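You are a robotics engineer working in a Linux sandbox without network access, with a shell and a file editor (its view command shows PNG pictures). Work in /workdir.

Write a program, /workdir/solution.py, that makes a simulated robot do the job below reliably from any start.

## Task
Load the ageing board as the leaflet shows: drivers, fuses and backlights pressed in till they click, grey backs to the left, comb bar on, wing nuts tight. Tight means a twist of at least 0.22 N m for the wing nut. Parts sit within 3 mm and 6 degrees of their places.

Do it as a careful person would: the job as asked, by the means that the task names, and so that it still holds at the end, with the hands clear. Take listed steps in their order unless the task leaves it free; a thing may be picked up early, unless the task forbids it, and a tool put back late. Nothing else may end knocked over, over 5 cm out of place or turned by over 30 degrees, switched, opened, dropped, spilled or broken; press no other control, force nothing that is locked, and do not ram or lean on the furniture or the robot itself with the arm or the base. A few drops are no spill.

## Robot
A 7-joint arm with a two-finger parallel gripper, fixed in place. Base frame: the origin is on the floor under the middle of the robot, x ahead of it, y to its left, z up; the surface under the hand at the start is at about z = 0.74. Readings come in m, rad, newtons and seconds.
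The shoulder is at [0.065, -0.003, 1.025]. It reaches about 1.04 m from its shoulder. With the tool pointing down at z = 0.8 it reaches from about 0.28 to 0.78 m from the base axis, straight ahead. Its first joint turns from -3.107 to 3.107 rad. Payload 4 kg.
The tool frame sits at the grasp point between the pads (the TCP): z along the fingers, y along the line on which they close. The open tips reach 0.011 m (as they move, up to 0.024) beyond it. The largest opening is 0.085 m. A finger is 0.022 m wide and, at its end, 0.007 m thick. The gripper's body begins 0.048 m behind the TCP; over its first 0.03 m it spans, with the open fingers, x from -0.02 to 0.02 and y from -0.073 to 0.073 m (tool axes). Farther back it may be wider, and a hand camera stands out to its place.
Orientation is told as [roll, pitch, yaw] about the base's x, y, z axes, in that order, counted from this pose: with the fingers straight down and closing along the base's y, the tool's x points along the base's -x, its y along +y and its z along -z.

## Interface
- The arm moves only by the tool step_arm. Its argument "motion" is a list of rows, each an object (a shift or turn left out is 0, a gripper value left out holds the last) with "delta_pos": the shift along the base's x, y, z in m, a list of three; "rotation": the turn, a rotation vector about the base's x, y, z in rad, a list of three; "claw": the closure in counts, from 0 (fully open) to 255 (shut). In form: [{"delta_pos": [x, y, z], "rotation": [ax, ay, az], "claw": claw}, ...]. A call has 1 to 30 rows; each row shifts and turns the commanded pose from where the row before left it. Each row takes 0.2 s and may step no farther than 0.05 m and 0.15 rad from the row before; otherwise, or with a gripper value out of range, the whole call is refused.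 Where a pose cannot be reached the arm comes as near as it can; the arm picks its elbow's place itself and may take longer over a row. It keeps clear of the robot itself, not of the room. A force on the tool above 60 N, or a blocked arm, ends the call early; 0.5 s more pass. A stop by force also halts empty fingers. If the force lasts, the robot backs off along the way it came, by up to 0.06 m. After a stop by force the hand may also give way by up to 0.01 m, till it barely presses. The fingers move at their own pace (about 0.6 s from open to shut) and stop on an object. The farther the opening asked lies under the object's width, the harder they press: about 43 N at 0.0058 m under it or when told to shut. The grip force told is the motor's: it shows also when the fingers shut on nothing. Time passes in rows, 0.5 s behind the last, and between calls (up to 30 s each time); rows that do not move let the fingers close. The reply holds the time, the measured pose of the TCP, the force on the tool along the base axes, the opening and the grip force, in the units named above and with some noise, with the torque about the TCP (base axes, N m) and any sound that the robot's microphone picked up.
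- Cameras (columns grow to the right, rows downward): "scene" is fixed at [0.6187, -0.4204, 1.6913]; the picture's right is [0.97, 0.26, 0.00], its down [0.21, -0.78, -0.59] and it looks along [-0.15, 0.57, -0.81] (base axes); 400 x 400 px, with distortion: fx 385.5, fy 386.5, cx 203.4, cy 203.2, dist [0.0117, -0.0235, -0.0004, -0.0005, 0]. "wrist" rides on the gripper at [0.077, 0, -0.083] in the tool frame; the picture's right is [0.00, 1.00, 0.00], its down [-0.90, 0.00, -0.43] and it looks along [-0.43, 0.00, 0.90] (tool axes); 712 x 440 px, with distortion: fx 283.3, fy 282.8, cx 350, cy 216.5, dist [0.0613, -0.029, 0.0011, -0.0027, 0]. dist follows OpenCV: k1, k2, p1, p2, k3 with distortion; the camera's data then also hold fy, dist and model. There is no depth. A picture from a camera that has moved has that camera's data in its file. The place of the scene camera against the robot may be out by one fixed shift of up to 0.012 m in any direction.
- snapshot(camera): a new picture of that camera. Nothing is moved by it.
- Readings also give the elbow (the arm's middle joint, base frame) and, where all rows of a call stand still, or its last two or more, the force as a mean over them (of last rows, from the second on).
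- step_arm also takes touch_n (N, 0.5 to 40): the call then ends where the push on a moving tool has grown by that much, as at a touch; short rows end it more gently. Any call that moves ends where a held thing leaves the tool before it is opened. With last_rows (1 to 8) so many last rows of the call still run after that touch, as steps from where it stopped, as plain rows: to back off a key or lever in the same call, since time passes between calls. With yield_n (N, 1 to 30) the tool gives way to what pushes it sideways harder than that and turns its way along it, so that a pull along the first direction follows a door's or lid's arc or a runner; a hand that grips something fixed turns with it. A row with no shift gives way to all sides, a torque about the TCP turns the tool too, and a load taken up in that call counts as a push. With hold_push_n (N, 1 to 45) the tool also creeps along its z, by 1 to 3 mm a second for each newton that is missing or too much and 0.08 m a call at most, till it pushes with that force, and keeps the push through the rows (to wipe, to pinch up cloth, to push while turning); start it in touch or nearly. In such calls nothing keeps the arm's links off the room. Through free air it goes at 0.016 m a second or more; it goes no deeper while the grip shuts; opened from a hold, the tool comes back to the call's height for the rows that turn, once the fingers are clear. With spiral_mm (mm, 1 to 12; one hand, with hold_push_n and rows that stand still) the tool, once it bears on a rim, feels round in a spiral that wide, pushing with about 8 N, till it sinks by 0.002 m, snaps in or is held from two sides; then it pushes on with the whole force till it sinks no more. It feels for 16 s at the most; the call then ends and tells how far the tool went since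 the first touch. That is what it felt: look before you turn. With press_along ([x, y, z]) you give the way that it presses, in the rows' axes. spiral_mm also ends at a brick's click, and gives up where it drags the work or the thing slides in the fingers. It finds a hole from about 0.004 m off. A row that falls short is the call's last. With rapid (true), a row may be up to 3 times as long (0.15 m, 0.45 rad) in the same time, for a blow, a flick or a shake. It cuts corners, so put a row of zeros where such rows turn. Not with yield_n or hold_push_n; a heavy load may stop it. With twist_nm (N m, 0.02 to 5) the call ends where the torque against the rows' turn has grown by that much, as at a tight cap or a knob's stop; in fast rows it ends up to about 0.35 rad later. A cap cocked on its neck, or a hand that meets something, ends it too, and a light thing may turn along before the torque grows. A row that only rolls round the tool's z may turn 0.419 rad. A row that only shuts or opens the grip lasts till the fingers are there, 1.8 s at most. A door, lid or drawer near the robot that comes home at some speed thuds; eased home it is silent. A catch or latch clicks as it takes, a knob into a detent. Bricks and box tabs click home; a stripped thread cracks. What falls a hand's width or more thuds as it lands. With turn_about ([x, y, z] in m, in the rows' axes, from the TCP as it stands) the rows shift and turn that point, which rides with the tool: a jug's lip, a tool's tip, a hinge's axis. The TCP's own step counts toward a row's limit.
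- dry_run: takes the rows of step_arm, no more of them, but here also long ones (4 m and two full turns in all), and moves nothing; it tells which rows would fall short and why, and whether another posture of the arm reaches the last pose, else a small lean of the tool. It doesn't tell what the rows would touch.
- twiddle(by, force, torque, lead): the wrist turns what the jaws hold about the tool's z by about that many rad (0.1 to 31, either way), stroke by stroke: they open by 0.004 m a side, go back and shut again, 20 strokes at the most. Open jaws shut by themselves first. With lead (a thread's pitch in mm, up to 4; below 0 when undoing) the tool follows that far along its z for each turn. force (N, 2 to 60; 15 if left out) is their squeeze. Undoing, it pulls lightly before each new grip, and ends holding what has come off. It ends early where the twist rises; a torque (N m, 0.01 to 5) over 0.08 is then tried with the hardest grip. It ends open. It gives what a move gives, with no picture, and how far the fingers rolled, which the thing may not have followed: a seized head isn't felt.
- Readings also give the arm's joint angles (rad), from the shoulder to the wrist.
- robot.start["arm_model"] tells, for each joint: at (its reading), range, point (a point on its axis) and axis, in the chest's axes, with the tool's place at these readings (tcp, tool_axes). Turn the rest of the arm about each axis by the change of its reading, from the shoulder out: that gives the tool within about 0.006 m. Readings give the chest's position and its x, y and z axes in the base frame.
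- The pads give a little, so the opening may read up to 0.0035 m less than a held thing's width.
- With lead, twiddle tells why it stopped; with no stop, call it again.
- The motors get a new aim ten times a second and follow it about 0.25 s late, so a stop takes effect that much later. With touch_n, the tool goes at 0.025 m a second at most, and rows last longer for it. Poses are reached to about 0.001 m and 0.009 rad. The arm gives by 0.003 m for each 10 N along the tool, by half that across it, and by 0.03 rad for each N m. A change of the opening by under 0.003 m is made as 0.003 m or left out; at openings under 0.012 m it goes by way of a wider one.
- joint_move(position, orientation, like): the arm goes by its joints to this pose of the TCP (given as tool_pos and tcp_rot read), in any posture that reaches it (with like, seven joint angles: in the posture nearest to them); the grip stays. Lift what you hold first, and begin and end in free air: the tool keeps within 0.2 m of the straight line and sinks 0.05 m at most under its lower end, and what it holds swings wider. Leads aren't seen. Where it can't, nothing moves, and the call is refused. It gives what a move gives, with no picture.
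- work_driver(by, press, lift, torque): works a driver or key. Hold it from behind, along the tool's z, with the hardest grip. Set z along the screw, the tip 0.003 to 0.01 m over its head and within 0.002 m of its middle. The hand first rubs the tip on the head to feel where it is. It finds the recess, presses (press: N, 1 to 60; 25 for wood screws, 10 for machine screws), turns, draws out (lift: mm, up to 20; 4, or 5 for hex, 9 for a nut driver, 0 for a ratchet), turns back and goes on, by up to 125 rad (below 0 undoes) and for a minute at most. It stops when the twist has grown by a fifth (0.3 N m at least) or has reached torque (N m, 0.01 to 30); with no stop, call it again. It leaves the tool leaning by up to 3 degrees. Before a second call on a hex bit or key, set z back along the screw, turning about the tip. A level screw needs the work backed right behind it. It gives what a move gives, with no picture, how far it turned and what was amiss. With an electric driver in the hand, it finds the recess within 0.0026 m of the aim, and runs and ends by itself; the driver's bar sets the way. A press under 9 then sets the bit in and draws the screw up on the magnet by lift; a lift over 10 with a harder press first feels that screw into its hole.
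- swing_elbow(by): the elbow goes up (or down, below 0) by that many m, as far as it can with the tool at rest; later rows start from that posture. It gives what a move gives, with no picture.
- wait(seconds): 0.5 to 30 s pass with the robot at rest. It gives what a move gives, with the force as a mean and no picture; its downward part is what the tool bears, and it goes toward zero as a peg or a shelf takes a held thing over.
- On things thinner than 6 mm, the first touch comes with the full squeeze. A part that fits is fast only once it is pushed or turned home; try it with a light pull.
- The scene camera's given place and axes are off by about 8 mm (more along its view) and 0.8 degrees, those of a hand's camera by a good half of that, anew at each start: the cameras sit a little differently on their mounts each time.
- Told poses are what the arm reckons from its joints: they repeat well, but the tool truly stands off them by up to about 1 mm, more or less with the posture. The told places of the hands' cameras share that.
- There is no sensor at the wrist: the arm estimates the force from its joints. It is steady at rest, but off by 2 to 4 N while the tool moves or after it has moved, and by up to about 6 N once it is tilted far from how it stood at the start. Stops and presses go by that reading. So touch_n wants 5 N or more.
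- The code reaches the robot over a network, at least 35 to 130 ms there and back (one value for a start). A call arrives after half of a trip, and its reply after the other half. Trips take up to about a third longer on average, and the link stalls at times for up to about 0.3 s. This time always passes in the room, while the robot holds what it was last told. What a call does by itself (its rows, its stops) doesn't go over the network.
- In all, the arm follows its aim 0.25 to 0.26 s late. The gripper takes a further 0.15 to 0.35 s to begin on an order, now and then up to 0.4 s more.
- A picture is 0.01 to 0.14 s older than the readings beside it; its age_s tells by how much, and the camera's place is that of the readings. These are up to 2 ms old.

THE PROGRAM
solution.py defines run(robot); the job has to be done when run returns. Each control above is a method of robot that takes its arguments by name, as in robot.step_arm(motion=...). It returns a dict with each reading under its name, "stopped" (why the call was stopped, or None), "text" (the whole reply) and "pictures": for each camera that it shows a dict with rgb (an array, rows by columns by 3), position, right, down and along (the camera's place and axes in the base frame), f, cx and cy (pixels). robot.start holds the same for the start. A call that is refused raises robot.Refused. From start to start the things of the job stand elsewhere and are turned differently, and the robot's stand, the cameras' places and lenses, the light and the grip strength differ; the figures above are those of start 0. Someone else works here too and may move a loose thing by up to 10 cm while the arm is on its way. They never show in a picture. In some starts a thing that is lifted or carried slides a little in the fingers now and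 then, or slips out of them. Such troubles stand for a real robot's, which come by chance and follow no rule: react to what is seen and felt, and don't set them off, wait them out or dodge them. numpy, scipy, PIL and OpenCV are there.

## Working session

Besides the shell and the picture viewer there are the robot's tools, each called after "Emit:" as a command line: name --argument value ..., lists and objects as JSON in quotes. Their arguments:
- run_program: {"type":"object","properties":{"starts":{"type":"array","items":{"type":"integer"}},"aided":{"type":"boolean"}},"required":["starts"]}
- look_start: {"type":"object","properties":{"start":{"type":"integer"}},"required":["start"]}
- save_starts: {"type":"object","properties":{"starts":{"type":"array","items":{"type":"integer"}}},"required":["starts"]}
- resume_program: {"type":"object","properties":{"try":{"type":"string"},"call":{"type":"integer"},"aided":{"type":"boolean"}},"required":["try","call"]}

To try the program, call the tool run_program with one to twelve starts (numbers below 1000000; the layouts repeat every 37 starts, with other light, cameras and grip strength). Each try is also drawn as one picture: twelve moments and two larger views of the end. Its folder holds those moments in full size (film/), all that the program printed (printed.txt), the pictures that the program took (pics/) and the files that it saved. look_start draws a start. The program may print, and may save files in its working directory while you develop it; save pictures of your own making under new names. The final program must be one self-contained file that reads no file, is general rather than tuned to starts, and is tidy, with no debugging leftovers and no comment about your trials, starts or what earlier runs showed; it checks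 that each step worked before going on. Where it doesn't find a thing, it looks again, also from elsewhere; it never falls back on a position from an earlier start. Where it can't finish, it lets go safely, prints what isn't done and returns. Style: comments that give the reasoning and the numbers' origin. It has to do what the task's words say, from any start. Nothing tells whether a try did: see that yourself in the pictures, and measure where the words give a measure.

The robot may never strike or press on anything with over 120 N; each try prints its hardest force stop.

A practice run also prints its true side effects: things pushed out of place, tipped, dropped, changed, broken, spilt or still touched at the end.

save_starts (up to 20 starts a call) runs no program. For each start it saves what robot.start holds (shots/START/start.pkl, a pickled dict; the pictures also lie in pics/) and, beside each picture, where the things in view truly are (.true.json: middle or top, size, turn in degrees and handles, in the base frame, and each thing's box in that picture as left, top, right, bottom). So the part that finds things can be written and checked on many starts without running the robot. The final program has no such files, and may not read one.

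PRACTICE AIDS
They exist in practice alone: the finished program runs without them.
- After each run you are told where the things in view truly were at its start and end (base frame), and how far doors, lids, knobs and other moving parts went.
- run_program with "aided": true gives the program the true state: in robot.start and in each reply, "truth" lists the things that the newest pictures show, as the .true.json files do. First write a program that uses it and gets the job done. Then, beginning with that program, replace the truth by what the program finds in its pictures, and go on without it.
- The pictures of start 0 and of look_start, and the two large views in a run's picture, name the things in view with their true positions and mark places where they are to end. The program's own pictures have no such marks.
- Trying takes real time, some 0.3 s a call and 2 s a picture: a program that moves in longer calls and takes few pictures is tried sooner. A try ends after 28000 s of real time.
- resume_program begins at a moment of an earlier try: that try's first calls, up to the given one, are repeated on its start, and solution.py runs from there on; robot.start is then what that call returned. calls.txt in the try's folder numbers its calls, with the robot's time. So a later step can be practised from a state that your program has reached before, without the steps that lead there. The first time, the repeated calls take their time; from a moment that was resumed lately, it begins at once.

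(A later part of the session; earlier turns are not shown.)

Emit:
run_program --starts '[161,162,163,164,165,166,167,168,169,170,171]'

```text
start 161: the program ran to its end; ended at 1812 s after 907 calls; force stops 0; side effects: none; picture: runs/038_start161/film.png
truly, at the start (base frame, m): blue comb bar middle [0.364, 0.253, 0.747], turned -35.0 degrees; silver spacer tube middle [0.754, 0.168, 0.785], turned -45.0 degrees; silver spacer tube middle [0.811, 0.111, 0.785], turned -45.0 degrees; white plug-in backlight middle [0.282, 0.524, 0.786], turned -45.0 degrees; white plug-in backlight middle [0.291, 0.621, 0.786], turned -45.0 degrees; white plug-in backlight middle [0.277, 0.423, 0.786], turned -45.0 degrees; green plug-in backlight middle [0.185, 0.515, 0.786], turned -45.0 degrees; green plug-in backlight middle [0.383, 0.529, 0.786], turned -45.0 degrees; green plug-in backlight middle [0.236, 0.57, 0.786], turned -45.0 degrees; orange plug-in backlight middle [0.337, 0.575, 0.786], turned -45.0 degrees; orange plug-in backlight middle [0.33, 0.476, 0.786], turned -45.0 degrees; orange plug-in backlight middle [0.231, 0.469, 0.786], turned -45.0 degrees; green driver block middle [0.724, 0.3, 0.747], turned -171.0 degrees; orange driver block middle [0.871, 0.3, 0.747], turned 145.0 degrees; white driver block middle [0.783, 0.145, 0.751], turned -180.0 degrees; purple fuse middle [0.668, 0.102, 0.757], turned -45.0 degrees
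truly, at the end (base frame, m): blue comb bar middle [0.537, 0.324, 0.851], turned -45.0 degrees; silver spacer tube middle [0.438, 0.423, 0.803], turned 22.0 degrees; silver spacer tube middle [0.635, 0.225, 0.803], turned -75.0 degrees; white plug-in backlight middle [0.481, 0.379, 0.806], turned -45.0 degrees; white plug-in backlight middle [0.499, 0.36, 0.806], turned -45.0 degrees; white plug-in backlight middle [0.462, 0.397, 0.806], turned -45.0 degrees; green plug-in backlight middle [0.536, 0.324, 0.806], turned -45.0 degrees; green plug-in backlight middle [0.517, 0.342, 0.807], turned -45.0 degrees; green plug-in backlight middle [0.554, 0.305, 0.807], turned -45.0 degrees; orange plug-in backlight middle [0.61, 0.25, 0.806], turned -45.0 degrees; orange plug-in backlight middle [0.573, 0.287, 0.806], turned -45.0 degrees; orange plug-in backlight middle [0.591, 0.268, 0.806], turned -45.0 degrees; green driver block middle [0.484, 0.296, 0.779], turned -45.0 degrees; orange driver block middle [0.54, 0.241, 0.779], turned -45.0 degrees; white driver block middle [0.429, 0.351, 0.779], turned -45.0 degrees; purple fuse middle [0.454, 0.326, 0.775], turned -45.0 degrees
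The board is loaded.

start 162: the program ran to its end; ended at 2304 s after 1135 calls; force stops 0; side effects: none; picture: runs/038_start162/film.png
truly, at the start (base frame, m): blue comb bar middle [0.296, 0.35, 0.747], turned -34.0 degrees; silver spacer tube middle [0.719, 0.274, 0.785], turned -45.0 degrees; silver spacer tube middle [0.776, 0.217, 0.785], turned -45.0 degrees; white plug-in backlight middle [0.247, 0.63, 0.786], turned -45.0 degrees; white plug-in backlight middle [0.255, 0.727, 0.786], turned -45.0 degrees; white plug-in backlight middle [0.241, 0.529, 0.786], turned -45.0 degrees; green plug-in backlight middle [0.149, 0.621, 0.786], turned -45.0 degrees; green plug-in backlight middle [0.347, 0.636, 0.786], turned -45.0 degrees; green plug-in backlight middle [0.201, 0.676, 0.786], turned -45.0 degrees; orange plug-in backlight middle [0.301, 0.682, 0.786], turned -45.0 degrees; orange plug-in backlight middle [0.294, 0.583, 0.786], turned -45.0 degrees; orange plug-in backlight middle [0.195, 0.575, 0.786], turned -45.0 degrees; green driver block middle [0.395, 0.373, 0.747], turned -99.0 degrees; orange driver block middle [0.659, 0.286, 0.75], turned -45.0 degrees; white driver block middle [0.828, 0.241, 0.747], turned 63.0 degrees; purple fuse middle [0.633, 0.208, 0.757], turned -45.0 degrees
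truly, at the end (base frame, m): blue comb bar middle [0.501, 0.43, 0.851], turned 135.0 degrees; silver spacer tube middle [0.6, 0.332, 0.803], turned -25.0 degrees; white plug-in backlight middle [0.445, 0.485, 0.807], turned -45.0 degrees; white plug-in backlight middle [0.464, 0.466, 0.806], turned -45.0 degrees; white plug-in backlight middle [0.427, 0.503, 0.807], turned -45.0 degrees; green plug-in backlight middle [0.5, 0.43, 0.807], turned -45.0 degrees; green plug-in backlight middle [0.482, 0.448, 0.806], turned -45.0 degrees; green plug-in backlight middle [0.519, 0.412, 0.806], turned -45.0 degrees; orange plug-in backlight middle [0.574, 0.356, 0.806], turned -45.0 degrees; orange plug-in backlight middle [0.537, 0.393, 0.806], turned -45.0 degrees; orange plug-in backlight middle [0.555, 0.374, 0.806], turned -45.0 degrees; green driver block middle [0.449, 0.402, 0.779], turned -45.0 degrees; orange driver block middle [0.504, 0.347, 0.779], turned 135.0 degrees; white driver block middle [0.394, 0.457, 0.779], turned 135.0 degrees; purple fuse middle [0.419, 0.432, 0.775], turned 135.0 degrees; purple fuse middle [0.474, 0.377, 0.775], turned -45.0 degrees
The board is loaded.

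start 163: the program ran to its end; ended at 2428 s after 1169 calls; force stops 0; side effects: none; picture: runs/038_start163/film.png
truly, at the start (base frame, m): blue comb bar middle [0.449, 0.158, 0.747], turned 146.0 degrees; silver spacer tube middle [0.754, 0.168, 0.785], turned -45.0 degrees; silver spacer tube middle [0.811, 0.111, 0.785], turned -45.0 degrees; white plug-in backlight middle [0.282, 0.524, 0.786], turned -45.0 degrees; white plug-in backlight middle [0.291, 0.621, 0.786], turned -45.0 degrees; white plug-in backlight middle [0.277, 0.423, 0.786], turned -45.0 degrees; green plug-in backlight middle [0.185, 0.515, 0.786], turned -45.0 degrees; green plug-in backlight middle [0.383, 0.529, 0.786], turned -45.0 degrees; green plug-in backlight middle [0.236, 0.57, 0.786], turned -45.0 degrees; orange plug-in backlight middle [0.337, 0.575, 0.786], turned -45.0 degrees; orange plug-in backlight middle [0.33, 0.476, 0.786], turned -45.0 degrees; orange plug-in backlight middle [0.231, 0.469, 0.786], turned -45.0 degrees; green driver block middle [0.626, 0.422, 0.747], turned -122.0 degrees; orange driver block middle [0.82, -0.072, 0.747], turned -93.0 degrees; white driver block middle [0.687, 0.165, 0.751], turned 161.0 degrees; purple fuse middle [0.668, 0.102, 0.757], turned -45.0 degrees
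truly, at the end (base frame, m): blue comb bar middle [0.537, 0.324, 0.856], turned -45.0 degrees; silver spacer tube middle [0.437, 0.423, 0.803], turned -45.0 degrees; silver spacer tube middle [0.635, 0.225, 0.803], turned -75.0 degrees; white plug-in backlight middle [0.481, 0.379, 0.806], turned -45.0 degrees; white plug-in backlight middle [0.499, 0.361, 0.806], turned -45.0 degrees; white plug-in backlight middle [0.463, 0.398, 0.806], turned -45.0 degrees; green plug-in backlight middle [0.536, 0.324, 0.806], turned -44.0 degrees; green plug-in backlight middle [0.517, 0.342, 0.806], turned -45.0 degrees; green plug-in backlight middle [0.554, 0.305, 0.806], turned -45.0 degrees; orange plug-in backlight middle [0.61, 0.25, 0.806], turned -45.0 degrees; orange plug-in backlight middle [0.573, 0.287, 0.806], turned -45.0 degrees; orange plug-in backlight middle [0.591, 0.269, 0.806], turned -45.0 degrees; green driver block middle [0.484, 0.296, 0.779], turned -45.0 degrees; orange driver block middle [0.54, 0.241, 0.779], turned -45.0 degrees; white driver block middle [0.429, 0.351, 0.779], turned 135.0 degrees; purple fuse middle [0.454, 0.326, 0.775], turned -45.0 degrees
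Stopped: the comb bar could not be fitted.
Not done: comb bar, left wing nut, right wing nut

start 164: the program ran to its end; ended at 1908 s after 954 calls; force stops 0; side effects: none; picture: runs/038_start164/film.png
truly, at the start (base frame, m): blue comb bar middle [0.337, 0.272, 0.747], turned -57.0 degrees; silver spacer tube middle [0.719, 0.203, 0.785], turned -45.0 degrees; silver spacer tube middle [0.776, 0.146, 0.785], turned -45.0 degrees; white plug-in backlight middle [0.247, 0.559, 0.786], turned -45.0 degrees; white plug-in backlight middle [0.255, 0.657, 0.786], turned -45.0 degrees; white plug-in backlight middle [0.241, 0.459, 0.786], turned -45.0 degrees; green plug-in backlight middle [0.149, 0.551, 0.786], turned -45.0 degrees; green plug-in backlight middle [0.347, 0.565, 0.786], turned -45.0 degrees; green plug-in backlight middle [0.201, 0.605, 0.786], turned -45.0 degrees; orange plug-in backlight middle [0.301, 0.611, 0.786], turned -45.0 degrees; orange plug-in backlight middle [0.294, 0.512, 0.786], turned -45.0 degrees; orange plug-in backlight middle [0.195, 0.505, 0.786], turned -45.0 degrees; green driver block middle [0.685, -0.081, 0.747], turned 39.0 degrees; orange driver block middle [0.782, 0.254, 0.747], turned -143.0 degrees; white driver block middle [0.882, 0.197, 0.747], turned 61.0 degrees; purple fuse middle [0.633, 0.138, 0.757], turned -45.0 degrees
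truly, at the end (base frame, m): blue comb bar middle [0.5, 0.36, 0.851], turned 135.0 degrees; silver spacer tube middle [0.402, 0.459, 0.803], turned -46.0 degrees; silver spacer tube middle [0.599, 0.261, 0.803], turned -75.0 degrees; white plug-in backlight middle [0.445, 0.414, 0.806], turned -45.0 degrees; white plug-in backlight middle [0.464, 0.396, 0.807], turned -45.0 degrees; white plug-in backlight middle [0.427, 0.432, 0.806], turned -45.0 degrees; green plug-in backlight middle [0.5, 0.359, 0.807], turned -45.0 degrees; green plug-in backlight middle [0.482, 0.377, 0.806], turned -45.0 degrees; green plug-in backlight middle [0.519, 0.34, 0.806], turned -45.0 degrees; orange plug-in backlight middle [0.574, 0.286, 0.806], turned -45.0 degrees; orange plug-in backlight middle [0.537, 0.322, 0.806], turned -45.0 degrees; orange plug-in backlight middle [0.556, 0.304, 0.806], turned -45.0 degrees; green driver block middle [0.449, 0.332, 0.779], turned -45.0 degrees; orange driver block middle [0.504, 0.276, 0.779], turned -45.0 degrees; white driver block middle [0.394, 0.387, 0.779], turned 135.0 degrees; purple fuse middle [0.419, 0.361, 0.775], turned 135.0 degrees
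The board is loaded.

start 165: the program ran to its end; ended at 1556 s after 822 calls; force stops 0; side effects: none; picture: runs/038_start165/film.png
truly, at the start (base frame, m): blue comb bar middle [0.398, 0.228, 0.747], turned 149.0 degrees; silver spacer tube middle [0.754, 0.168, 0.785], turned -45.0 degrees; silver spacer tube middle [0.811, 0.111, 0.785], turned -45.0 degrees; white plug-in backlight middle [0.282, 0.524, 0.786], turned -45.0 degrees; white plug-in backlight middle [0.291, 0.621, 0.786], turned -45.0 degrees; white plug-in backlight middle [0.277, 0.423, 0.786], turned -45.0 degrees; green plug-in backlight middle [0.185, 0.515, 0.786], turned -45.0 degrees; green plug-in backlight middle [0.383, 0.529, 0.786], turned -45.0 degrees; green plug-in backlight middle [0.236, 0.57, 0.786], turned -45.0 degrees; orange plug-in backlight middle [0.337, 0.575, 0.786], turned -45.0 degrees; orange plug-in backlight middle [0.33, 0.476, 0.786], turned -45.0 degrees; orange plug-in backlight middle [0.231, 0.469, 0.786], turned -45.0 degrees; green driver block middle [0.535, 0.095, 0.747], turned 103.0 degrees; orange driver block middle [0.597, 0.131, 0.747], turned -19.0 degrees; white driver block middle [0.712, -0.127, 0.747], turned -127.0 degrees; purple fuse middle [0.668, 0.102, 0.757], turned -45.0 degrees
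truly, at the end (base frame, m): blue comb bar middle [0.537, 0.324, 0.851], turned 135.0 degrees; silver spacer tube middle [0.437, 0.423, 0.803], turned -45.0 degrees; silver spacer tube middle [0.635, 0.225, 0.803], turned -75.0 degrees; white plug-in backlight middle [0.481, 0.379, 0.807], turned -45.0 degrees; white plug-in backlight middle [0.499, 0.36, 0.806], turned -45.0 degrees; white plug-in backlight middle [0.462, 0.397, 0.806], turned -45.0 degrees; green plug-in backlight middle [0.536, 0.324, 0.806], turned -45.0 degrees; green plug-in backlight middle [0.517, 0.342, 0.806], turned -45.0 degrees; green plug-in backlight middle [0.554, 0.305, 0.806], turned -45.0 degrees; orange plug-in backlight middle [0.609, 0.25, 0.806], turned -45.0 degrees; orange plug-in backlight middle [0.572, 0.287, 0.806], turned -45.0 degrees; orange plug-in backlight middle [0.591, 0.268, 0.806], turned -45.0 degrees; green driver block middle [0.484, 0.296, 0.779], turned -45.0 degrees; orange driver block middle [0.54, 0.241, 0.779], turned -45.0 degrees; white driver block middle [0.429, 0.351, 0.779], turned -45.0 degrees; purple fuse middle [0.454, 0.326, 0.775], turned -45.0 degrees
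The board is loaded.

start 166: the program ran to its end; ended at 1854 s after 934 calls; force stops 0; side effects: none; picture: runs/038_start166/film.png
truly, at the start (base frame, m): blue comb bar middle [0.416, 0.194, 0.747], turned -23.0 degrees; silver spacer tube middle [0.79, 0.132, 0.785], turned -45.0 degrees; silver spacer tube middle [0.846, 0.076, 0.785], turned -45.0 degrees; white plug-in backlight middle [0.317, 0.489, 0.786], turned -45.0 degrees; white plug-in backlight middle [0.326, 0.586, 0.786], turned -45.0 degrees; white plug-in backlight middle [0.312, 0.388, 0.786], turned -45.0 degrees; green plug-in backlight middle [0.22, 0.48, 0.786], turned -45.0 degrees; green plug-in backlight middle [0.418, 0.494, 0.786], turned -45.0 degrees; green plug-in backlight middle [0.271, 0.535, 0.786], turned -45.0 degrees; orange plug-in backlight middle [0.372, 0.54, 0.786], turned -45.0 degrees; orange plug-in backlight middle [0.365, 0.441, 0.786], turned -45.0 degrees; orange plug-in backlight middle [0.266, 0.434, 0.786], turned -45.0 degrees; green driver block middle [0.586, 0.059, 0.747], turned 152.0 degrees; orange driver block middle [0.843, 0.279, 0.747], turned -102.0 degrees; white driver block middle [0.772, 0.221, 0.747], turned 27.0 degrees; purple fuse middle [0.703, 0.067, 0.757], turned -45.0 degrees
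truly, at the end (base frame, m): blue comb bar middle [0.571, 0.289, 0.851], turned -45.0 degrees; silver spacer tube middle [0.472, 0.388, 0.803], turned -45.0 degrees; silver spacer tube middle [0.671, 0.189, 0.803], turned -105.0 degrees; white plug-in backlight middle [0.516, 0.343, 0.806], turned -45.0 degrees; white plug-in backlight middle [0.534, 0.325, 0.807], turned -45.0 degrees; white plug-in backlight middle [0.497, 0.362, 0.806], turned -45.0 degrees; green plug-in backlight middle [0.571, 0.288, 0.806], turned -45.0 degrees; green plug-in backlight middle [0.553, 0.307, 0.806], turned -45.0 degrees; green plug-in backlight middle [0.59, 0.27, 0.806], turned -45.0 degrees; orange plug-in backlight middle [0.645, 0.215, 0.806], turned -45.0 degrees; orange plug-in backlight middle [0.608, 0.251, 0.806], turned -45.0 degrees; orange plug-in backlight middle [0.626, 0.233, 0.806], turned -45.0 degrees; green driver block middle [0.52, 0.261, 0.779], turned -45.0 degrees; orange driver block middle [0.575, 0.206, 0.779], turned -45.0 degrees; white driver block middle [0.465, 0.316, 0.779], turned -45.0 degrees; purple fuse middle [0.49, 0.291, 0.775], turned -45.0 degrees
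The board is loaded.

start 167: the program ran to its end; ended at 1616 s after 823 calls; force stops 0; side effects: none; picture: runs/038_start167/film.png
truly, at the start (base frame, m): blue comb bar middle [0.392, 0.21, 0.747], turned -52.0 degrees; silver spacer tube middle [0.754, 0.168, 0.785], turned -45.0 degrees; silver spacer tube middle [0.811, 0.111, 0.785], turned -45.0 degrees; white plug-in backlight middle [0.282, 0.524, 0.786], turned -45.0 degrees; white plug-in backlight middle [0.291, 0.621, 0.786], turned -45.0 degrees; white plug-in backlight middle [0.277, 0.423, 0.786], turned -45.0 degrees; green plug-in backlight middle [0.185, 0.515, 0.786], turned -45.0 degrees; green plug-in backlight middle [0.383, 0.529, 0.786], turned -45.0 degrees; green plug-in backlight middle [0.236, 0.57, 0.786], turned -45.0 degrees; orange plug-in backlight middle [0.337, 0.575, 0.786], turned -45.0 degrees; orange plug-in backlight middle [0.33, 0.476, 0.786], turned -45.0 degrees; orange plug-in backlight middle [0.231, 0.469, 0.786], turned -45.0 degrees; green driver block middle [0.634, -0.036, 0.747], turned -18.0 degrees; orange driver block middle [0.539, 0.077, 0.747], turned -106.0 degrees; white driver block middle [0.786, 0.19, 0.75], turned -131.0 degrees; purple fuse middle [0.668, 0.102, 0.757], turned -45.0 degrees
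truly, at the end (base frame, m): blue comb bar middle [0.537, 0.324, 0.851], turned -45.0 degrees; silver spacer tube middle [0.437, 0.423, 0.803], turned -45.0 degrees; silver spacer tube middle [0.635, 0.225, 0.803], turned -75.0 degrees; white plug-in backlight middle [0.48, 0.379, 0.806], turned -45.0 degrees; white plug-in backlight middle [0.499, 0.361, 0.806], turned -45.0 degrees; white plug-in backlight middle [0.462, 0.397, 0.806], turned -45.0 degrees; green plug-in backlight middle [0.536, 0.323, 0.806], turned -45.0 degrees; green plug-in backlight middle [0.517, 0.342, 0.806], turned -45.0 degrees; green plug-in backlight middle [0.554, 0.305, 0.806], turned -45.0 degrees; orange plug-in backlight middle [0.609, 0.25, 0.806], turned -45.0 degrees; orange plug-in backlight middle [0.572, 0.287, 0.806], turned -45.0 degrees; orange plug-in backlight middle [0.591, 0.268, 0.806], turned -45.0 degrees; green driver block middle [0.484, 0.296, 0.779], turned -45.0 degrees; orange driver block middle [0.54, 0.241, 0.779], turned -45.0 degrees; white driver block middle [0.429, 0.351, 0.779], turned -45.0 degrees; purple fuse middle [0.455, 0.326, 0.775], turned -45.0 degrees
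The board is loaded.

start 168: the program ran to its end; ended at 2216 s after 1098 calls; force stops 0; side effects: none; picture: runs/038_start168/film.png
truly, at the start (base frame, m): blue comb bar middle [0.352, 0.172, 0.747], turned -50.0 degrees; silver spacer tube middle [0.684, 0.168, 0.785], turned -45.0 degrees; silver spacer tube middle [0.74, 0.111, 0.785], turned -45.0 degrees; white plug-in backlight middle [0.211, 0.524, 0.786], turned -45.0 degrees; white plug-in backlight middle [0.22, 0.621, 0.786], turned -45.0 degrees; white plug-in backlight middle [0.206, 0.423, 0.786], turned -45.0 degrees; green plug-in backlight middle [0.114, 0.515, 0.786], turned -45.0 degrees; green plug-in backlight middle [0.312, 0.53, 0.786], turned -45.0 degrees; green plug-in backlight middle [0.165, 0.57, 0.786], turned -45.0 degrees; orange plug-in backlight middle [0.266, 0.575, 0.786], turned -45.0 degrees; orange plug-in backlight middle [0.259, 0.476, 0.786], turned -45.0 degrees; orange plug-in backlight middle [0.16, 0.469, 0.786], turned -45.0 degrees; green driver block middle [0.68, 0.312, 0.747], turned 48.0 degrees; orange driver block middle [0.419, 0.187, 0.747], turned -33.0 degrees; white driver block middle [0.751, 0.158, 0.749], turned -134.0 degrees; purple fuse middle [0.597, 0.102, 0.757], turned -45.0 degrees
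truly, at the end (base frame, m): blue comb bar middle [0.465, 0.324, 0.851], turned -45.0 degrees; silver spacer tube middle [0.564, 0.225, 0.803], turned -52.0 degrees; green plug-in backlight middle [0.466, 0.324, 0.806], turned -45.0 degrees; green plug-in backlight middle [0.447, 0.342, 0.806], turned -45.0 degrees; green plug-in backlight middle [0.484, 0.306, 0.806], turned -45.0 degrees; orange plug-in backlight middle [0.539, 0.25, 0.807], turned -45.0 degrees; orange plug-in backlight middle [0.502, 0.287, 0.807], turned -45.0 degrees; orange plug-in backlight middle [0.52, 0.268, 0.806], turned -45.0 degrees; green driver block middle [0.414, 0.296, 0.779], turned -45.0 degrees; orange driver block middle [0.469, 0.241, 0.779], turned -45.0 degrees; white driver block middle [0.359, 0.351, 0.779], turned 135.0 degrees; purple fuse middle [0.384, 0.326, 0.775], turned 135.0 degrees; purple fuse middle [0.439, 0.271, 0.775], turned -45.0 degrees; purple fuse middle [0.495, 0.216, 0.775], turned -45.0 degrees; wing nut middle [0.564, 0.225, 0.868], turned 124.0 degrees; ageing leaflet middle [0.546, 0.561, 0.873], turned -40.0 degrees
The board is loaded.

start 169: the program ran to its end; ended at 1762 s after 870 calls; force stops 0; side effects: none; picture: runs/038_start169/film.png
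truly, at the start (base frame, m): blue comb bar middle [0.322, 0.214, 0.747], turned -32.0 degrees; silver spacer tube middle [0.719, 0.132, 0.785], turned -45.0 degrees; silver spacer tube middle [0.776, 0.076, 0.785], turned -45.0 degrees; white plug-in backlight middle [0.247, 0.489, 0.786], turned -45.0 degrees; white plug-in backlight middle [0.255, 0.586, 0.786], turned -45.0 degrees; white plug-in backlight middle [0.241, 0.388, 0.786], turned -45.0 degrees; green plug-in backlight middle [0.149, 0.48, 0.786], turned -45.0 degrees; green plug-in backlight middle [0.347, 0.494, 0.786], turned -45.0 degrees; green plug-in backlight middle [0.201, 0.535, 0.786], turned -45.0 degrees; orange plug-in backlight middle [0.301, 0.54, 0.786], turned -45.0 degrees; orange plug-in backlight middle [0.294, 0.441, 0.786], turned -45.0 degrees; orange plug-in backlight middle [0.195, 0.434, 0.786], turned -45.0 degrees; green driver block middle [0.665, -0.171, 0.747], turned -67.0 degrees; orange driver block middle [0.702, -0.133, 0.747], turned 12.0 degrees; white driver block middle [0.902, 0.019, 0.747], turned -10.0 degrees; purple fuse middle [0.633, 0.067, 0.757], turned -45.0 degrees
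truly, at the end (base frame, m): blue comb bar middle [0.501, 0.288, 0.851], turned -45.0 degrees; silver spacer tube middle [0.401, 0.387, 0.803], turned -45.0 degrees; silver spacer tube middle [0.6, 0.19, 0.803], turned -75.0 degrees; white plug-in backlight middle [0.445, 0.343, 0.806], turned -45.0 degrees; white plug-in backlight middle [0.464, 0.325, 0.807], turned -45.0 degrees; white plug-in backlight middle [0.427, 0.362, 0.807], turned -45.0 degrees; green plug-in backlight middle [0.5, 0.288, 0.807], turned -45.0 degrees; green plug-in backlight middle [0.482, 0.307, 0.806], turned -45.0 degrees; green plug-in backlight middle [0.519, 0.27, 0.806], turned -45.0 degrees; orange plug-in backlight middle [0.574, 0.215, 0.807], turned -45.0 degrees; orange plug-in backlight middle [0.537, 0.252, 0.806], turned -45.0 degrees; orange plug-in backlight middle [0.556, 0.233, 0.806], turned -45.0 degrees; green driver block middle [0.449, 0.261, 0.779], turned -45.0 degrees; orange driver block middle [0.504, 0.206, 0.779], turned -45.0 degrees; white driver block middle [0.394, 0.316, 0.779], turned -45.0 degrees; purple fuse middle [0.419, 0.291, 0.775], turned -45.0 degrees
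The board is loaded.

start 170: the program ran to its end; ended at 1793 s after 880 calls; force stops 0; side effects: none; picture: runs/038_start170/film.png
truly, at the start (base frame, m): blue comb bar middle [0.355, -0.121, 0.747], turned -95.0 degrees; silver spacer tube middle [0.552, -0.415, 0.785], turned -90.0 degrees; silver spacer tube middle [0.552, -0.495, 0.785], turned -90.0 degrees; white plug-in backlight middle [0.47, 0.171, 0.786], turned -90.0 degrees; white plug-in backlight middle [0.545, 0.234, 0.786], turned -90.0 degrees; white plug-in backlight middle [0.395, 0.104, 0.786], turned -90.0 degrees; green plug-in backlight middle [0.395, 0.234, 0.786], turned -90.0 degrees; green plug-in backlight middle [0.545, 0.104, 0.786], turned -90.0 degrees; green plug-in backlight middle [0.47, 0.236, 0.786], turned -90.0 degrees; orange plug-in backlight middle [0.545, 0.169, 0.786], turned -90.0 degrees; orange plug-in backlight middle [0.47, 0.104, 0.786], turned -90.0 degrees; orange plug-in backlight middle [0.395, 0.169, 0.786], turned -90.0 degrees; green driver block middle [0.46, -0.556, 0.749], turned -173.0 degrees; orange driver block middle [0.531, -0.607, 0.747], turned 80.0 degrees; white driver block middle [0.599, -0.187, 0.747], turned 27.0 degrees; purple fuse middle [0.445, -0.4, 0.757], turned -90.0 degrees
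truly, at the end (base frame, m): blue comb bar middle [0.508, -0.15, 0.851], turned -90.0 degrees; silver spacer tube middle [0.508, -0.009, 0.803], turned -90.0 degrees; silver spacer tube middle [0.508, -0.29, 0.803], turned -120.0 degrees; white plug-in backlight middle [0.507, -0.072, 0.806], turned -90.0 degrees; white plug-in backlight middle [0.508, -0.098, 0.806], turned -90.0 degrees; white plug-in backlight middle [0.508, -0.046, 0.806], turned -90.0 degrees; green plug-in backlight middle [0.508, -0.15, 0.806], turned -90.0 degrees; green plug-in backlight middle [0.508, -0.124, 0.806], turned -90.0 degrees; green plug-in backlight middle [0.508, -0.176, 0.806], turned -90.0 degrees; orange plug-in backlight middle [0.508, -0.254, 0.806], turned -90.0 degrees; orange plug-in backlight middle [0.508, -0.202, 0.806], turned -90.0 degrees; orange plug-in backlight middle [0.508, -0.228, 0.806], turned -90.0 degrees; green driver block middle [0.452, -0.133, 0.779], turned -91.0 degrees; orange driver block middle [0.452, -0.211, 0.779], turned -90.0 degrees; white driver block middle [0.452, -0.055, 0.779], turned 90.0 degrees; purple fuse middle [0.452, -0.091, 0.775], turned -90.0 degrees
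The board is loaded.

start 171: the program ran to its end; ended at 1585 s after 809 calls; force stops 0; side effects: none; picture: runs/038_start171/film.png
truly, at the start (base frame, m): blue comb bar middle [0.352, 0.22, 0.747], turned 128.0 degrees; silver spacer tube middle [0.754, 0.168, 0.785], turned -45.0 degrees; silver spacer tube middle [0.811, 0.111, 0.785], turned -45.0 degrees; white plug-in backlight middle [0.282, 0.524, 0.786], turned -45.0 degrees; white plug-in backlight middle [0.291, 0.621, 0.786], turned -45.0 degrees; white plug-in backlight middle [0.277, 0.423, 0.786], turned -45.0 degrees; green plug-in backlight middle [0.185, 0.515, 0.786], turned -45.0 degrees; green plug-in backlight middle [0.383, 0.529, 0.786], turned -45.0 degrees; green plug-in backlight middle [0.236, 0.57, 0.786], turned -45.0 degrees; orange plug-in backlight middle [0.337, 0.575, 0.786], turned -45.0 degrees; orange plug-in backlight middle [0.33, 0.476, 0.786], turned -45.0 degrees; orange plug-in backlight middle [0.231, 0.469, 0.786], turned -45.0 degrees; green driver block middle [0.453, 0.229, 0.747], turned -170.0 degrees; orange driver block middle [0.627, 0.081, 0.751], turned -30.0 degrees; white driver block middle [0.515, 0.052, 0.747], turned -87.0 degrees; purple fuse middle [0.668, 0.102, 0.757], turned -45.0 degrees
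truly, at the end (base frame, m): blue comb bar middle [0.536, 0.324, 0.851], turned -45.0 degrees; silver spacer tube middle [0.437, 0.423, 0.803], turned -46.0 degrees; silver spacer tube middle [0.635, 0.225, 0.803], turned -75.0 degrees; white plug-in backlight middle [0.481, 0.379, 0.806], turned -45.0 degrees; white plug-in backlight middle [0.499, 0.36, 0.806], turned -45.0 degrees; white plug-in backlight middle [0.462, 0.397, 0.807], turned -45.0 degrees; green plug-in backlight middle [0.536, 0.324, 0.806], turned -45.0 degrees; green plug-in backlight middle [0.517, 0.342, 0.806], turned -45.0 degrees; green plug-in backlight middle [0.554, 0.305, 0.807], turned -45.0 degrees; orange plug-in backlight middle [0.61, 0.251, 0.806], turned -45.0 degrees; orange plug-in backlight middle [0.573, 0.287, 0.806], turned -45.0 degrees; orange plug-in backlight middle [0.591, 0.269, 0.806], turned -45.0 degrees; green driver block middle [0.484, 0.296, 0.779], turned -45.0 degrees; orange driver block middle [0.54, 0.241, 0.779], turned -45.0 degrees; white driver block middle [0.429, 0.351, 0.779], turned -45.0 degrees; purple fuse middle [0.455, 0.326, 0.775], turned -45.0 degrees
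The board is loaded.
```

```bash
cd /workdir; python sm.py 038 | cut -c1-200; sed -n '/== comb bar/,$p' runs/038_start163/log.txt | cut -c1-200 | head -90
```

```text
## 038_start161 t 1812 unwinds 0 forcestops 0 
  white driver #94: NOPLAN (w30 d5.6 10>10s) (w18 d11.0 10>10H) x0.70 (w30 d5.6 10>10s) x0.96 (w30 d4.4 60>-30s) x0.91 (w14 d10.9 -40>50H) 
## 038_start162 t 2304 unwinds 0 forcestops 0 
  white driver #85: NOPLAN (w30 d4.7 55>-35s) (w18 d10.7 15>15H) x0.71 (w30 d4.7 55>-35s) x0.91 (w14 d10.9 -40>50H) 
  white card 2 #392: (w3 d10.9 -0>-0H) slip#398 x0.95 (w38 d10.8 5>1H) 
  orange card 2 #530: (w3 d10.9 -0>-0H) slip#539 x0.89 NOPLAN NOPLAN NOPLAN NOPLAN SHOVE x0.66 NOPLAN NOPLAN NOPLAN NOPLAN SHOVE x0.85 NOPLAN NOPLAN NOPLAN NOPLAN SHOVE x0.88 (w38 d1.7 65>-25s) ...(w3
## 038_start163 t 2428 unwinds 0 forcestops 0 
  comb bar #511: (w24 d7.0 0>0H) !is not in the fingers as i#517 x0.90 (w24 d7.0 -0>0H) miss !is not all the way down#563 x0.86 (w24 d5.6 -10>-6H) miss miss !is not all the way down#615 x0.87 (w24 d6.
  comb bar #860: x0.90 (w24 d6.8 0>0H) !is not all the way down#889 x0.91 (w24 d5.9 -5>-5H) !is not all the way down#921 x0.91 (w24 d6.0 -5>-5H) !is not all the way down#952 x0.91 (w24 d6.2 -5>-5H) !i
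## 038_start164 t 1908 unwinds 0 forcestops 0 
  comb bar #587: NOPLAN SHOVE x0.87 (w24 d7.0 -0r-7>-0H) 
  right wing nut #782: (w38 d4.1 55>-22s) SHOVE x0.74 NOPLAN SHOVE x0.75 (w37 d3.8 -0>64s) x0.76 (w38 d10.7 -0>-0H) 
## 038_start165 t 1556 unwinds 0 forcestops 0 
  green driver #131: (w24 d10.7 -10>-10s) !is not where it was#135 x0.85 (w24 d10.4 -15>-15s) x0.92 (w24 d9.2 60>-30H) 
## 038_start166 t 1854 unwinds 0 forcestops 0 
  orange driver #227: NOPLAN NOPLAN NOPLAN NOPLAN SHOVE x0.84 (w30 d5.0 20>20s) x0.91 (w24 d10.7 5>5s) x0.92 (w24 d9.4 -30>-30s) x0.93 (w24 d7.3 65>-25H) 
  right wing nut #777: (w38 d3.6 -10>52s) SHOVE x0.74 (w37 d3.6 0>64s) x0.79 (w38 d10.5 5>5s) x0.80 (w38 d10.7 0>-0H) 
## 038_start167 t 1616 unwinds 0 forcestops 0 
## 038_start168 t 2216 unwinds 0 forcestops 0 
  fuse orange zone #309: (w5 d9.2 -5>-5H) slip#315 x0.81 (w5 d8.5 -10r-8>-10H) 
  white card 1 #342: (w3 d10.9 -0>-0H) !is not in the fingers as i#355 x0.86 (w38 d1.6 -30>60H) slip#375 x0.82 (w38 d1.6 -30>60H) miss miss !the arm was blocked#426 x0.82 (w38 d1.6 -30>60H) 
  green card 1 #514: (w3 d10.9 -0>-0H) slip#523 x0.89 (w38 d2.1 5>5s) x0.84 (w38 d1.6 55>-35s) (w3 d10.9 -0>-0H) 
  right spacer tube #718: (w18 d10.9 5>5H) slip#726 x0.79 NOPLAN SHOVE x0.78 (w18 d7.3 -30>60H) 
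  left wing nut #803: (w38 d2.9 30>-32s) SHOVE x0.85 (w37 d2.9 -0>-0s) SHOVE x0.83 (w38 d3.6 -40>53s) x0.81 (w38 d10.7 0>-0H) 
## 038_start169 t 1762 unwinds 0 forcestops 0 
  comb bar #580: NOPLAN SHOVE x0.88 (w24 d6.2 -5>-5H) 
## 038_start170 t 1793 unwinds 0 forcestops 0 
  left wing nut #578: (w38 d2.0 -40>35s) SHOVE x0.81 (w37 d2.6 0>0s) SHOVE x0.85 (w38 d6.3 0>0s) x0.85 (w38 d4.3 55>-39s) x0.82 (w38 d10.7 -0>-0H) 
## 038_start171 t 1585 unwinds 0 forcestops 0 
== comb bar
  plan comb bar w=24/34 d=7.0 yaw -53 lean 0 roll -0 -> HOME yaw -76 lean 0 at [536. 324. 843.] tilt 0 (0.2s)
    #511 4 t=949 p=[633.9 224.9 916.4] e=[-0.2  0.1  0. ] er=[ 0.2 -0.1 -0.1] F=[-0.14  0.09  1.79] Tz=0.08 w=28.1 
    #512 11 t=952 p=[511.2 116.4 825.5] e=[ 0.   0.3 -0. ] er=[-0.2  0.2 -0.2] F=[0.37 0.38 0.42] Tz=0.14 w=34.1 
    #513 picture
  refit #513 comb bar share 1.00 moved [ 0.2 -0.2 -0.1] rot [ 0.  0. -0.]  (0.0s)
    #514 6 t=954 p=[449.2 158.2 805.2] e=[ 0.1  0.5 -0.2] er=[ 0.1  0.2 -0.2] F=[ 0.52 -0.37  0.92] Tz=0.24 w=34.1 
    #515 4 t=955 p=[449.3 157.1 795.4] e=[ 0.2 -0.6 -0. ] er=[ 0.1  0.2 -0.2] F=[-0.54  0.29  0.72] Tz=0.14 w=34.1 
    #516 7{'touch_n': 12} t=957 p=[449.2 157.8 769.7] e=[ 0.1  0.2 -0.7] er=[ 0.2  0.2 -0.1] F=[-1.   0.7  1.8] Tz=-0.05 w=33.6 
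    #517 2 t=959 p=[449.2 157.8 769.9] e=[ 0.1  0.2 -0.5] er=[ 0.1  0.2 -0.1] F=[-0.95  0.73  1.74] Tz=-0.05 w=0.0 
  !! Job.pick: Trouble('the comb bar is not in the fingers as it should be')
PRINT At the comb bar: the comb bar is not in the fingers as it should be.
    #518 2 t=960 p=[449.2 157.8 769.9] e=[ 0.1  0.2 -0.5] er=[ 0.1  0.2 -0.1] F=[-0.94  0.73  1.75] Tz=-0.05 w=0.0 
    #519 2 t=962 p=[449.2 157.8 769.9] e=[ 0.1  0.2 -0.5] er=[ 0.1  0.2 -0.1] F=[-0.94  0.73  1.75] Tz=-0.05 w=34.1 
    #520 6 t=963 p=[448.8 157.3 805.3] e=[-0.3 -0.3 -0.1] er=[ 0.1  0.2 -0.1] F=[-0.88  0.21  0.13] Tz=0.01 w=34.1 
  recovered likely [449.1 157.7 739.3] [146.2  -0.1   0. ] (0.0s)
  examine for blue comb bar at [449. 158. 746.]
    #521 12 t=966 p=[328.5 227.4 879.9] e=[ 0.5 -0.1  0.1] er=[-0.1 -0.2  0. ] F=[ 0.22 -0.36  0.86] Tz=0.09 w=85.2 
    #522 picture
    #523 9 t=969 p=[462.2 162.4 880. ] e=[-0.   0.1  0.2] er=[-0.1 -0.2  0. ] F=[-0.26 -0.77  0.41] Tz=0.02 w=85.2 
    #524 picture
    #525 9 t=972 p=[398.4  28.  880.4] e=[0.2 0.5 0.6] er=[-0.1 -0.2  0. ] F=[ 0.06 -0.28  0.38] Tz=0.01 w=85.2 
    #526 picture
  match #522 blue comb bar g=1 n=0 score -0.47 [443.5 150.5 739.4] [140.  -0.   0.]  (0.1s)
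  match #522 blue comb bar g=2 n=360 score 0.90 [429.3 234.8 739.3] [146.8  -0.   -0. ]  (0.2s)
  ENTER blue comb bar [429.3 234.8 739.3] [146.8  -0.   -0. ] (0.0s)
  plan comb bar w=24/34 d=7.0 yaw -62 lean -0 roll 0 -> HOME yaw -76 lean 0 at [536. 324. 843.] tilt 0 (0.3s)
    #527 14 t=977 p=[492.2 193.9 826. ] e=[0.1 0.1 0.5] er=[0.3 0.1 0.2] F=[-0.5   0.02  0.66] Tz=0.22 w=33.6 
    #528 picture
  refit #528 comb bar share 1.00 moved [ 0.4 -0.3 -0.1] rot [ 0.   0.1 -0. ]  (0.0s)
    #529 6 t=979 p=[429.8 234.7 806.3] e=[0.  0.2 0.9] er=[0.2 0.  0.3] F=[-0.36 -0.3   0.51] Tz=-0.03 w=33.6 
    #530 4 t=980 p=[429.7 234.7 795.6] e=[-0.1  0.2  0.2] er=[0.2 0.  0.3] F=[-1.15 -0.3   1.13] Tz=0.16 w=33.6 
    #531 7{'touch_n': 12} t=982 p=[429.6 234.4 770.8] e=[-0.1 -0.1  0.4] er=[0.2 0.  0.2] F=[-0.5  0.2  1.9] Tz=0.29 w=33.6 
    #532 2 t=984 p=[430.4 234.9 770.8] e=[0.7 0.4 0.4] er=[ 0.2 -0.  -0.2] F=[-0.69 -0.01  1.72] Tz=0.09 w=24.0 
    #533 6 t=986 p=[429.6 234.4 805.2] e=[-0.1 -0.1 -0.2] er=[ 0.2  0.1 -0.2] F=[-0.56  0.6  -0.01] Tz=0.21 w=24.0 
    #534 4 t=987 p=[430.  234.5 815.7] e=[ 0.3 -0.   0.3] er=[-0.3 -0.1 -0.2] F=[-0.06  0.18 -0.68] Tz=0.11 w=24.0 
    #535 9 t=990 p=[536.5 323.9 934.5] e=[ 0.3 -0.1  0.1] er=[0.  0.1 0.2] F=[-0.06  0.7  -0.13] Tz=0.2 w=24.0 
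    #536 4 t=991 p=[536.3 323.8 915. ] e=[ 0.1 -0.2  0.6] er=[0.  0.1 0.2] F=[-1.16  0.39 -0.85] Tz=0.11 w=24.0 
    #537 picture
    #in
  in_hand #537 foot d(tool)=[0. 0. 0.] rot [0. 0. 0.] share   (0.0s)
  board_near #537 d=[ 0.  -0.3  0.1] (0.0s)
    #538 4 t=993 p=[536.3 323.9 906.7] e=[0.  0.2 0.2] er=[0.  0.1 0.2] F=[-0.01 -0.29 -0.02] Tz=0.06 w=24.0 
  line_up tool home [536.3 323.7 874.5] (0.3s)
    #539 10{'touch_n': 7} t=995 p=[536.6 324.2 887.3] e=[ 0.3  0.4 19.8] er=[-0.4 -0.5  0.1] F=[0.1 0.8 2.8] Tz=0.2 w=24.0 ['touch']
    #540 5{'hold_push_n': 10, 'spiral_mm': 3} t=1012 p=[538.8 322.  886.8] e=[ 2.5 -1.8 -0.5] er=[ 0.2 -0.3  0.7] F=[-0.62  0.15  7.52] Tz=0.31 w=24.0 ['the tool went since the first touch: [0.0019, -
    #541 4{'touch_n': 7} t=1014 p=[538.5 321.4 886.7] e=[-0.3 -0.6 19.2] er=[-0.   0.  -0.5] F=[-0.2  0.4  1.6] Tz=0.35 w=24.0 ['touch']
  sink False d=[ 2.2 -2.3 12.2] (0.0s)
  seat comb bar False d=[ 2.2 -2.3 12.2] (0.0s)
    #542 6 t=1016 p=[538.1 320.4 914.5] e=[-0.7 -1.6  0. ] er=[-0.   0.  -0.5] F=[-0.19  0.25  0.13] Tz=-0.05 w=24.0 
    #543 4 t=1017 p=[535.6 322.8 914.6] e=[-0.6 -1.2  0.2] er=[-0.3 -0.  -0.6] F=[-0.14  0.21 -0.02] Tz=0.16 w=24.0 
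    #544 picture
    #in
  in_hand #544 foot d(tool)=[0. 0. 0.] rot [0. 0. 0.] share   (0.0s)
  board_near #544 d=[ 0.2  0.  -0.1] (0.0s)
    #545 4 t=1019 p=[535.9 322.8 906.1] e=[-0.5 -1.3 -0.1] er=[-0.3 -0.  -0.6] F=[ 0.01  0.21 -0.08] Tz=-0.03 w=24.0 
  line_up tool home [536.4 324.1 874.2] (0.1s)
    #546 10{'touch_n': 7} t=1021 p=[536.2 323.8 886.9] e=[-0.1 -0.  19.7] er=[-0.  -0.  -0.5] F=[-0.8  0.2  1.5] Tz=0.06 w=24.0 ['touch']
    #547 5{'hold_push_n': 10, 'spiral_mm': 3} t=1038 p=[538.5 321.  886. ] e=[ 2.2 -2.8 -0.9] er=[ 0.3 -0.1  0.3] F=[-0.64  0.4   7.81] Tz=0.0 w=24.0 ['the tool went since the first touch: [0.0022, -0
    #548 4{'touch_n': 7} t=1039 p=[538.3 320.  886.1] e=[-0.2 -1.  18.9] er=[-0.   0.  -0.2] F=[0.  1.1 0. ] Tz=0.08 w=24.0 ['touch']
  sink True d=[ 1.9 -4.1 11.9] (0.0s)
    #549 28{'hold_push_n': 5} t=1046 p=[537.3 318.6 886.4] e=[-1.2 -2.4  0.3] er=[-0.1  0.4 -1. ] F=[-1.  -0.4  5.2] Tz=0.12 w=24.0 
    #550 5{'hold_push_n': 10} t=1047 p=[537.3 318.7 886.4] e=[-1.2 -2.3  2.4] er=[-0.1  0.4 -0.9] F=[-1.52 -1.21  8.19] Tz=0.13 w=24.0 
  seat comb bar True d=[ 0.9 -5.4 12.2] (0.0s)
    #551 4 t=1049 p=[538.  319.2 886.2] e=[-1.3 -2.3  0.7] er=[-0.2  0.4 -1. ] F=[-1.24 -2.1   4.59] Tz=0.21 w=24.0 
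  push 2 F=[-1.24 -2.1   4.59]  (0.0s)
    #552 4 t=1050 p=[538.  320.5 886.4] e=[-1.6 -1.2 -0.3] er=[-0.2  0.4 -0.9] F=[-0.67 -1.59  1.43] Tz=0.26 w=24.0 
  push 2 F=[-0.67 -1.59  1.43]  (0.0s)
    #553 2 t=1052 p=[538.2 320.5 886.8] e=[-1.4 -1.2  0.1] er=[-0.2  0.4 -0.9] F=[-0.04 -1.59  1.39] Tz=0.27 w=33.1 
    #554 6 t=1054 p=[538.6 320.1 921.6] e=[-1.  -1.5 -0.1] er=[-0.2  0.4 -0.9] F=[0.23 0.31 0.43] Tz=0.22 w=33.1 
    #555 10 t=1056 p=[498.6 362.9 910.6] e=[-0.8 -1.3  0.3] er=[-0.4  0.  -0.5] F=[-0.17 -0.95  1.2 ] Tz=0.09 w=0.0 
    #556 10 t=1059 p=[455.7 402.4 909.4] e=[-1.1 -1.   0.4] er=[-0.2 -0.6 -0.6] F=[-0.86 -0.08  1.42] Tz=0.18 w=0.0 
    #557 4 t=1060 p=[455.9 402.6 899.4] e=[-0.9 -0.8  0.4] er=[-0.3 -0.1 -0.1] F=[-0.5  -0.58  1.13] Tz=0.1 w=0.0 
    #558 7{'touch_n': 7} t=1062 p=[456.2 403.3 885.8] e=[-0.4  0.1 12.8] er=[-0.3 -0.1 -0.1] F=[-1.4 -0.3  2.1] Tz=0.14 w=0.0 ['touch']
  touch 4.8 (0.0s)
    #559 6 t=1064 p=[455.9 402.5 920.7] e=[-0.7 -0.8 -0.1] er=[-0.3 -0.1 -0.1] F=[-0.61  0.55  1.49] Tz=0.03 w=0.0 
    #560 11 t=1067 p=[615.  245.2 901.8] e=[-0.2  0.1  2.7] er=[ 0.1 -0.1  0.1] F=[-2.16  2.36  5.25] Tz=0.04 w=0.0 
    #561 4 t=1068 p=[615.  245.2 901.8] e=[-0.2  0.1  2.7] er=[ 0.1 -0.1  0.1] F=[-3.66  1.96  8.66] Tz=0.02 w=0.0 
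    #562 8{'touch_n': 7} t=1070 p=[615.5 244.3 901.8] e=[ 0.5 -0.9 28.7] er=[-0.1 -0.1 -0.1] F=[-0.2 -0.1  2.9] Tz=0.02 w=0.0 ['touch']
  touch 20.7 (0.0s)
    #563 6 t=1072 p=[614.8 244.1 936.2] e=[-0.2 -1.1 -0.6] er=[ 0.  -0.1 -0.5] F=[-1.06 -0.15  1.27] Tz=0.02 w=0.0 
  !! Job.secure: Trouble('the comb bar is not all the way down')
PRINT At the comb bar: the comb bar is not all the way down.
    #564 6 t=1073 p=[614.8 244.1 971.2] e=[-0.2 -0.9 -0.5] er=[ 0.  -0.1 -0.4] F=[-0.18 -0.17  1.6 ] Tz=0.04 w=0.0 
  recovered likely [536.  324.2 842.8] [135.    0.    0.1] (0.0s)
  examine for blue comb bar at [536. 324. 850.]
    #565 14 t=1077 p=[403.2 367.3 984. ] e=[ 0.  -0.5  0.6] er=[0.  0.1 0.1] F=[0.23 0.27 0.33] Tz=0.01 w=85.2 
    #566 picture
    #567 9 t=1080 p=[548.5 331.5 983.4] e=[0.6 0.1 0. ] er=[0.  0.1 0.1] F=[ 0.19 -0.57  1.96] Tz=0.03 w=85.2 
    #568 picture
```

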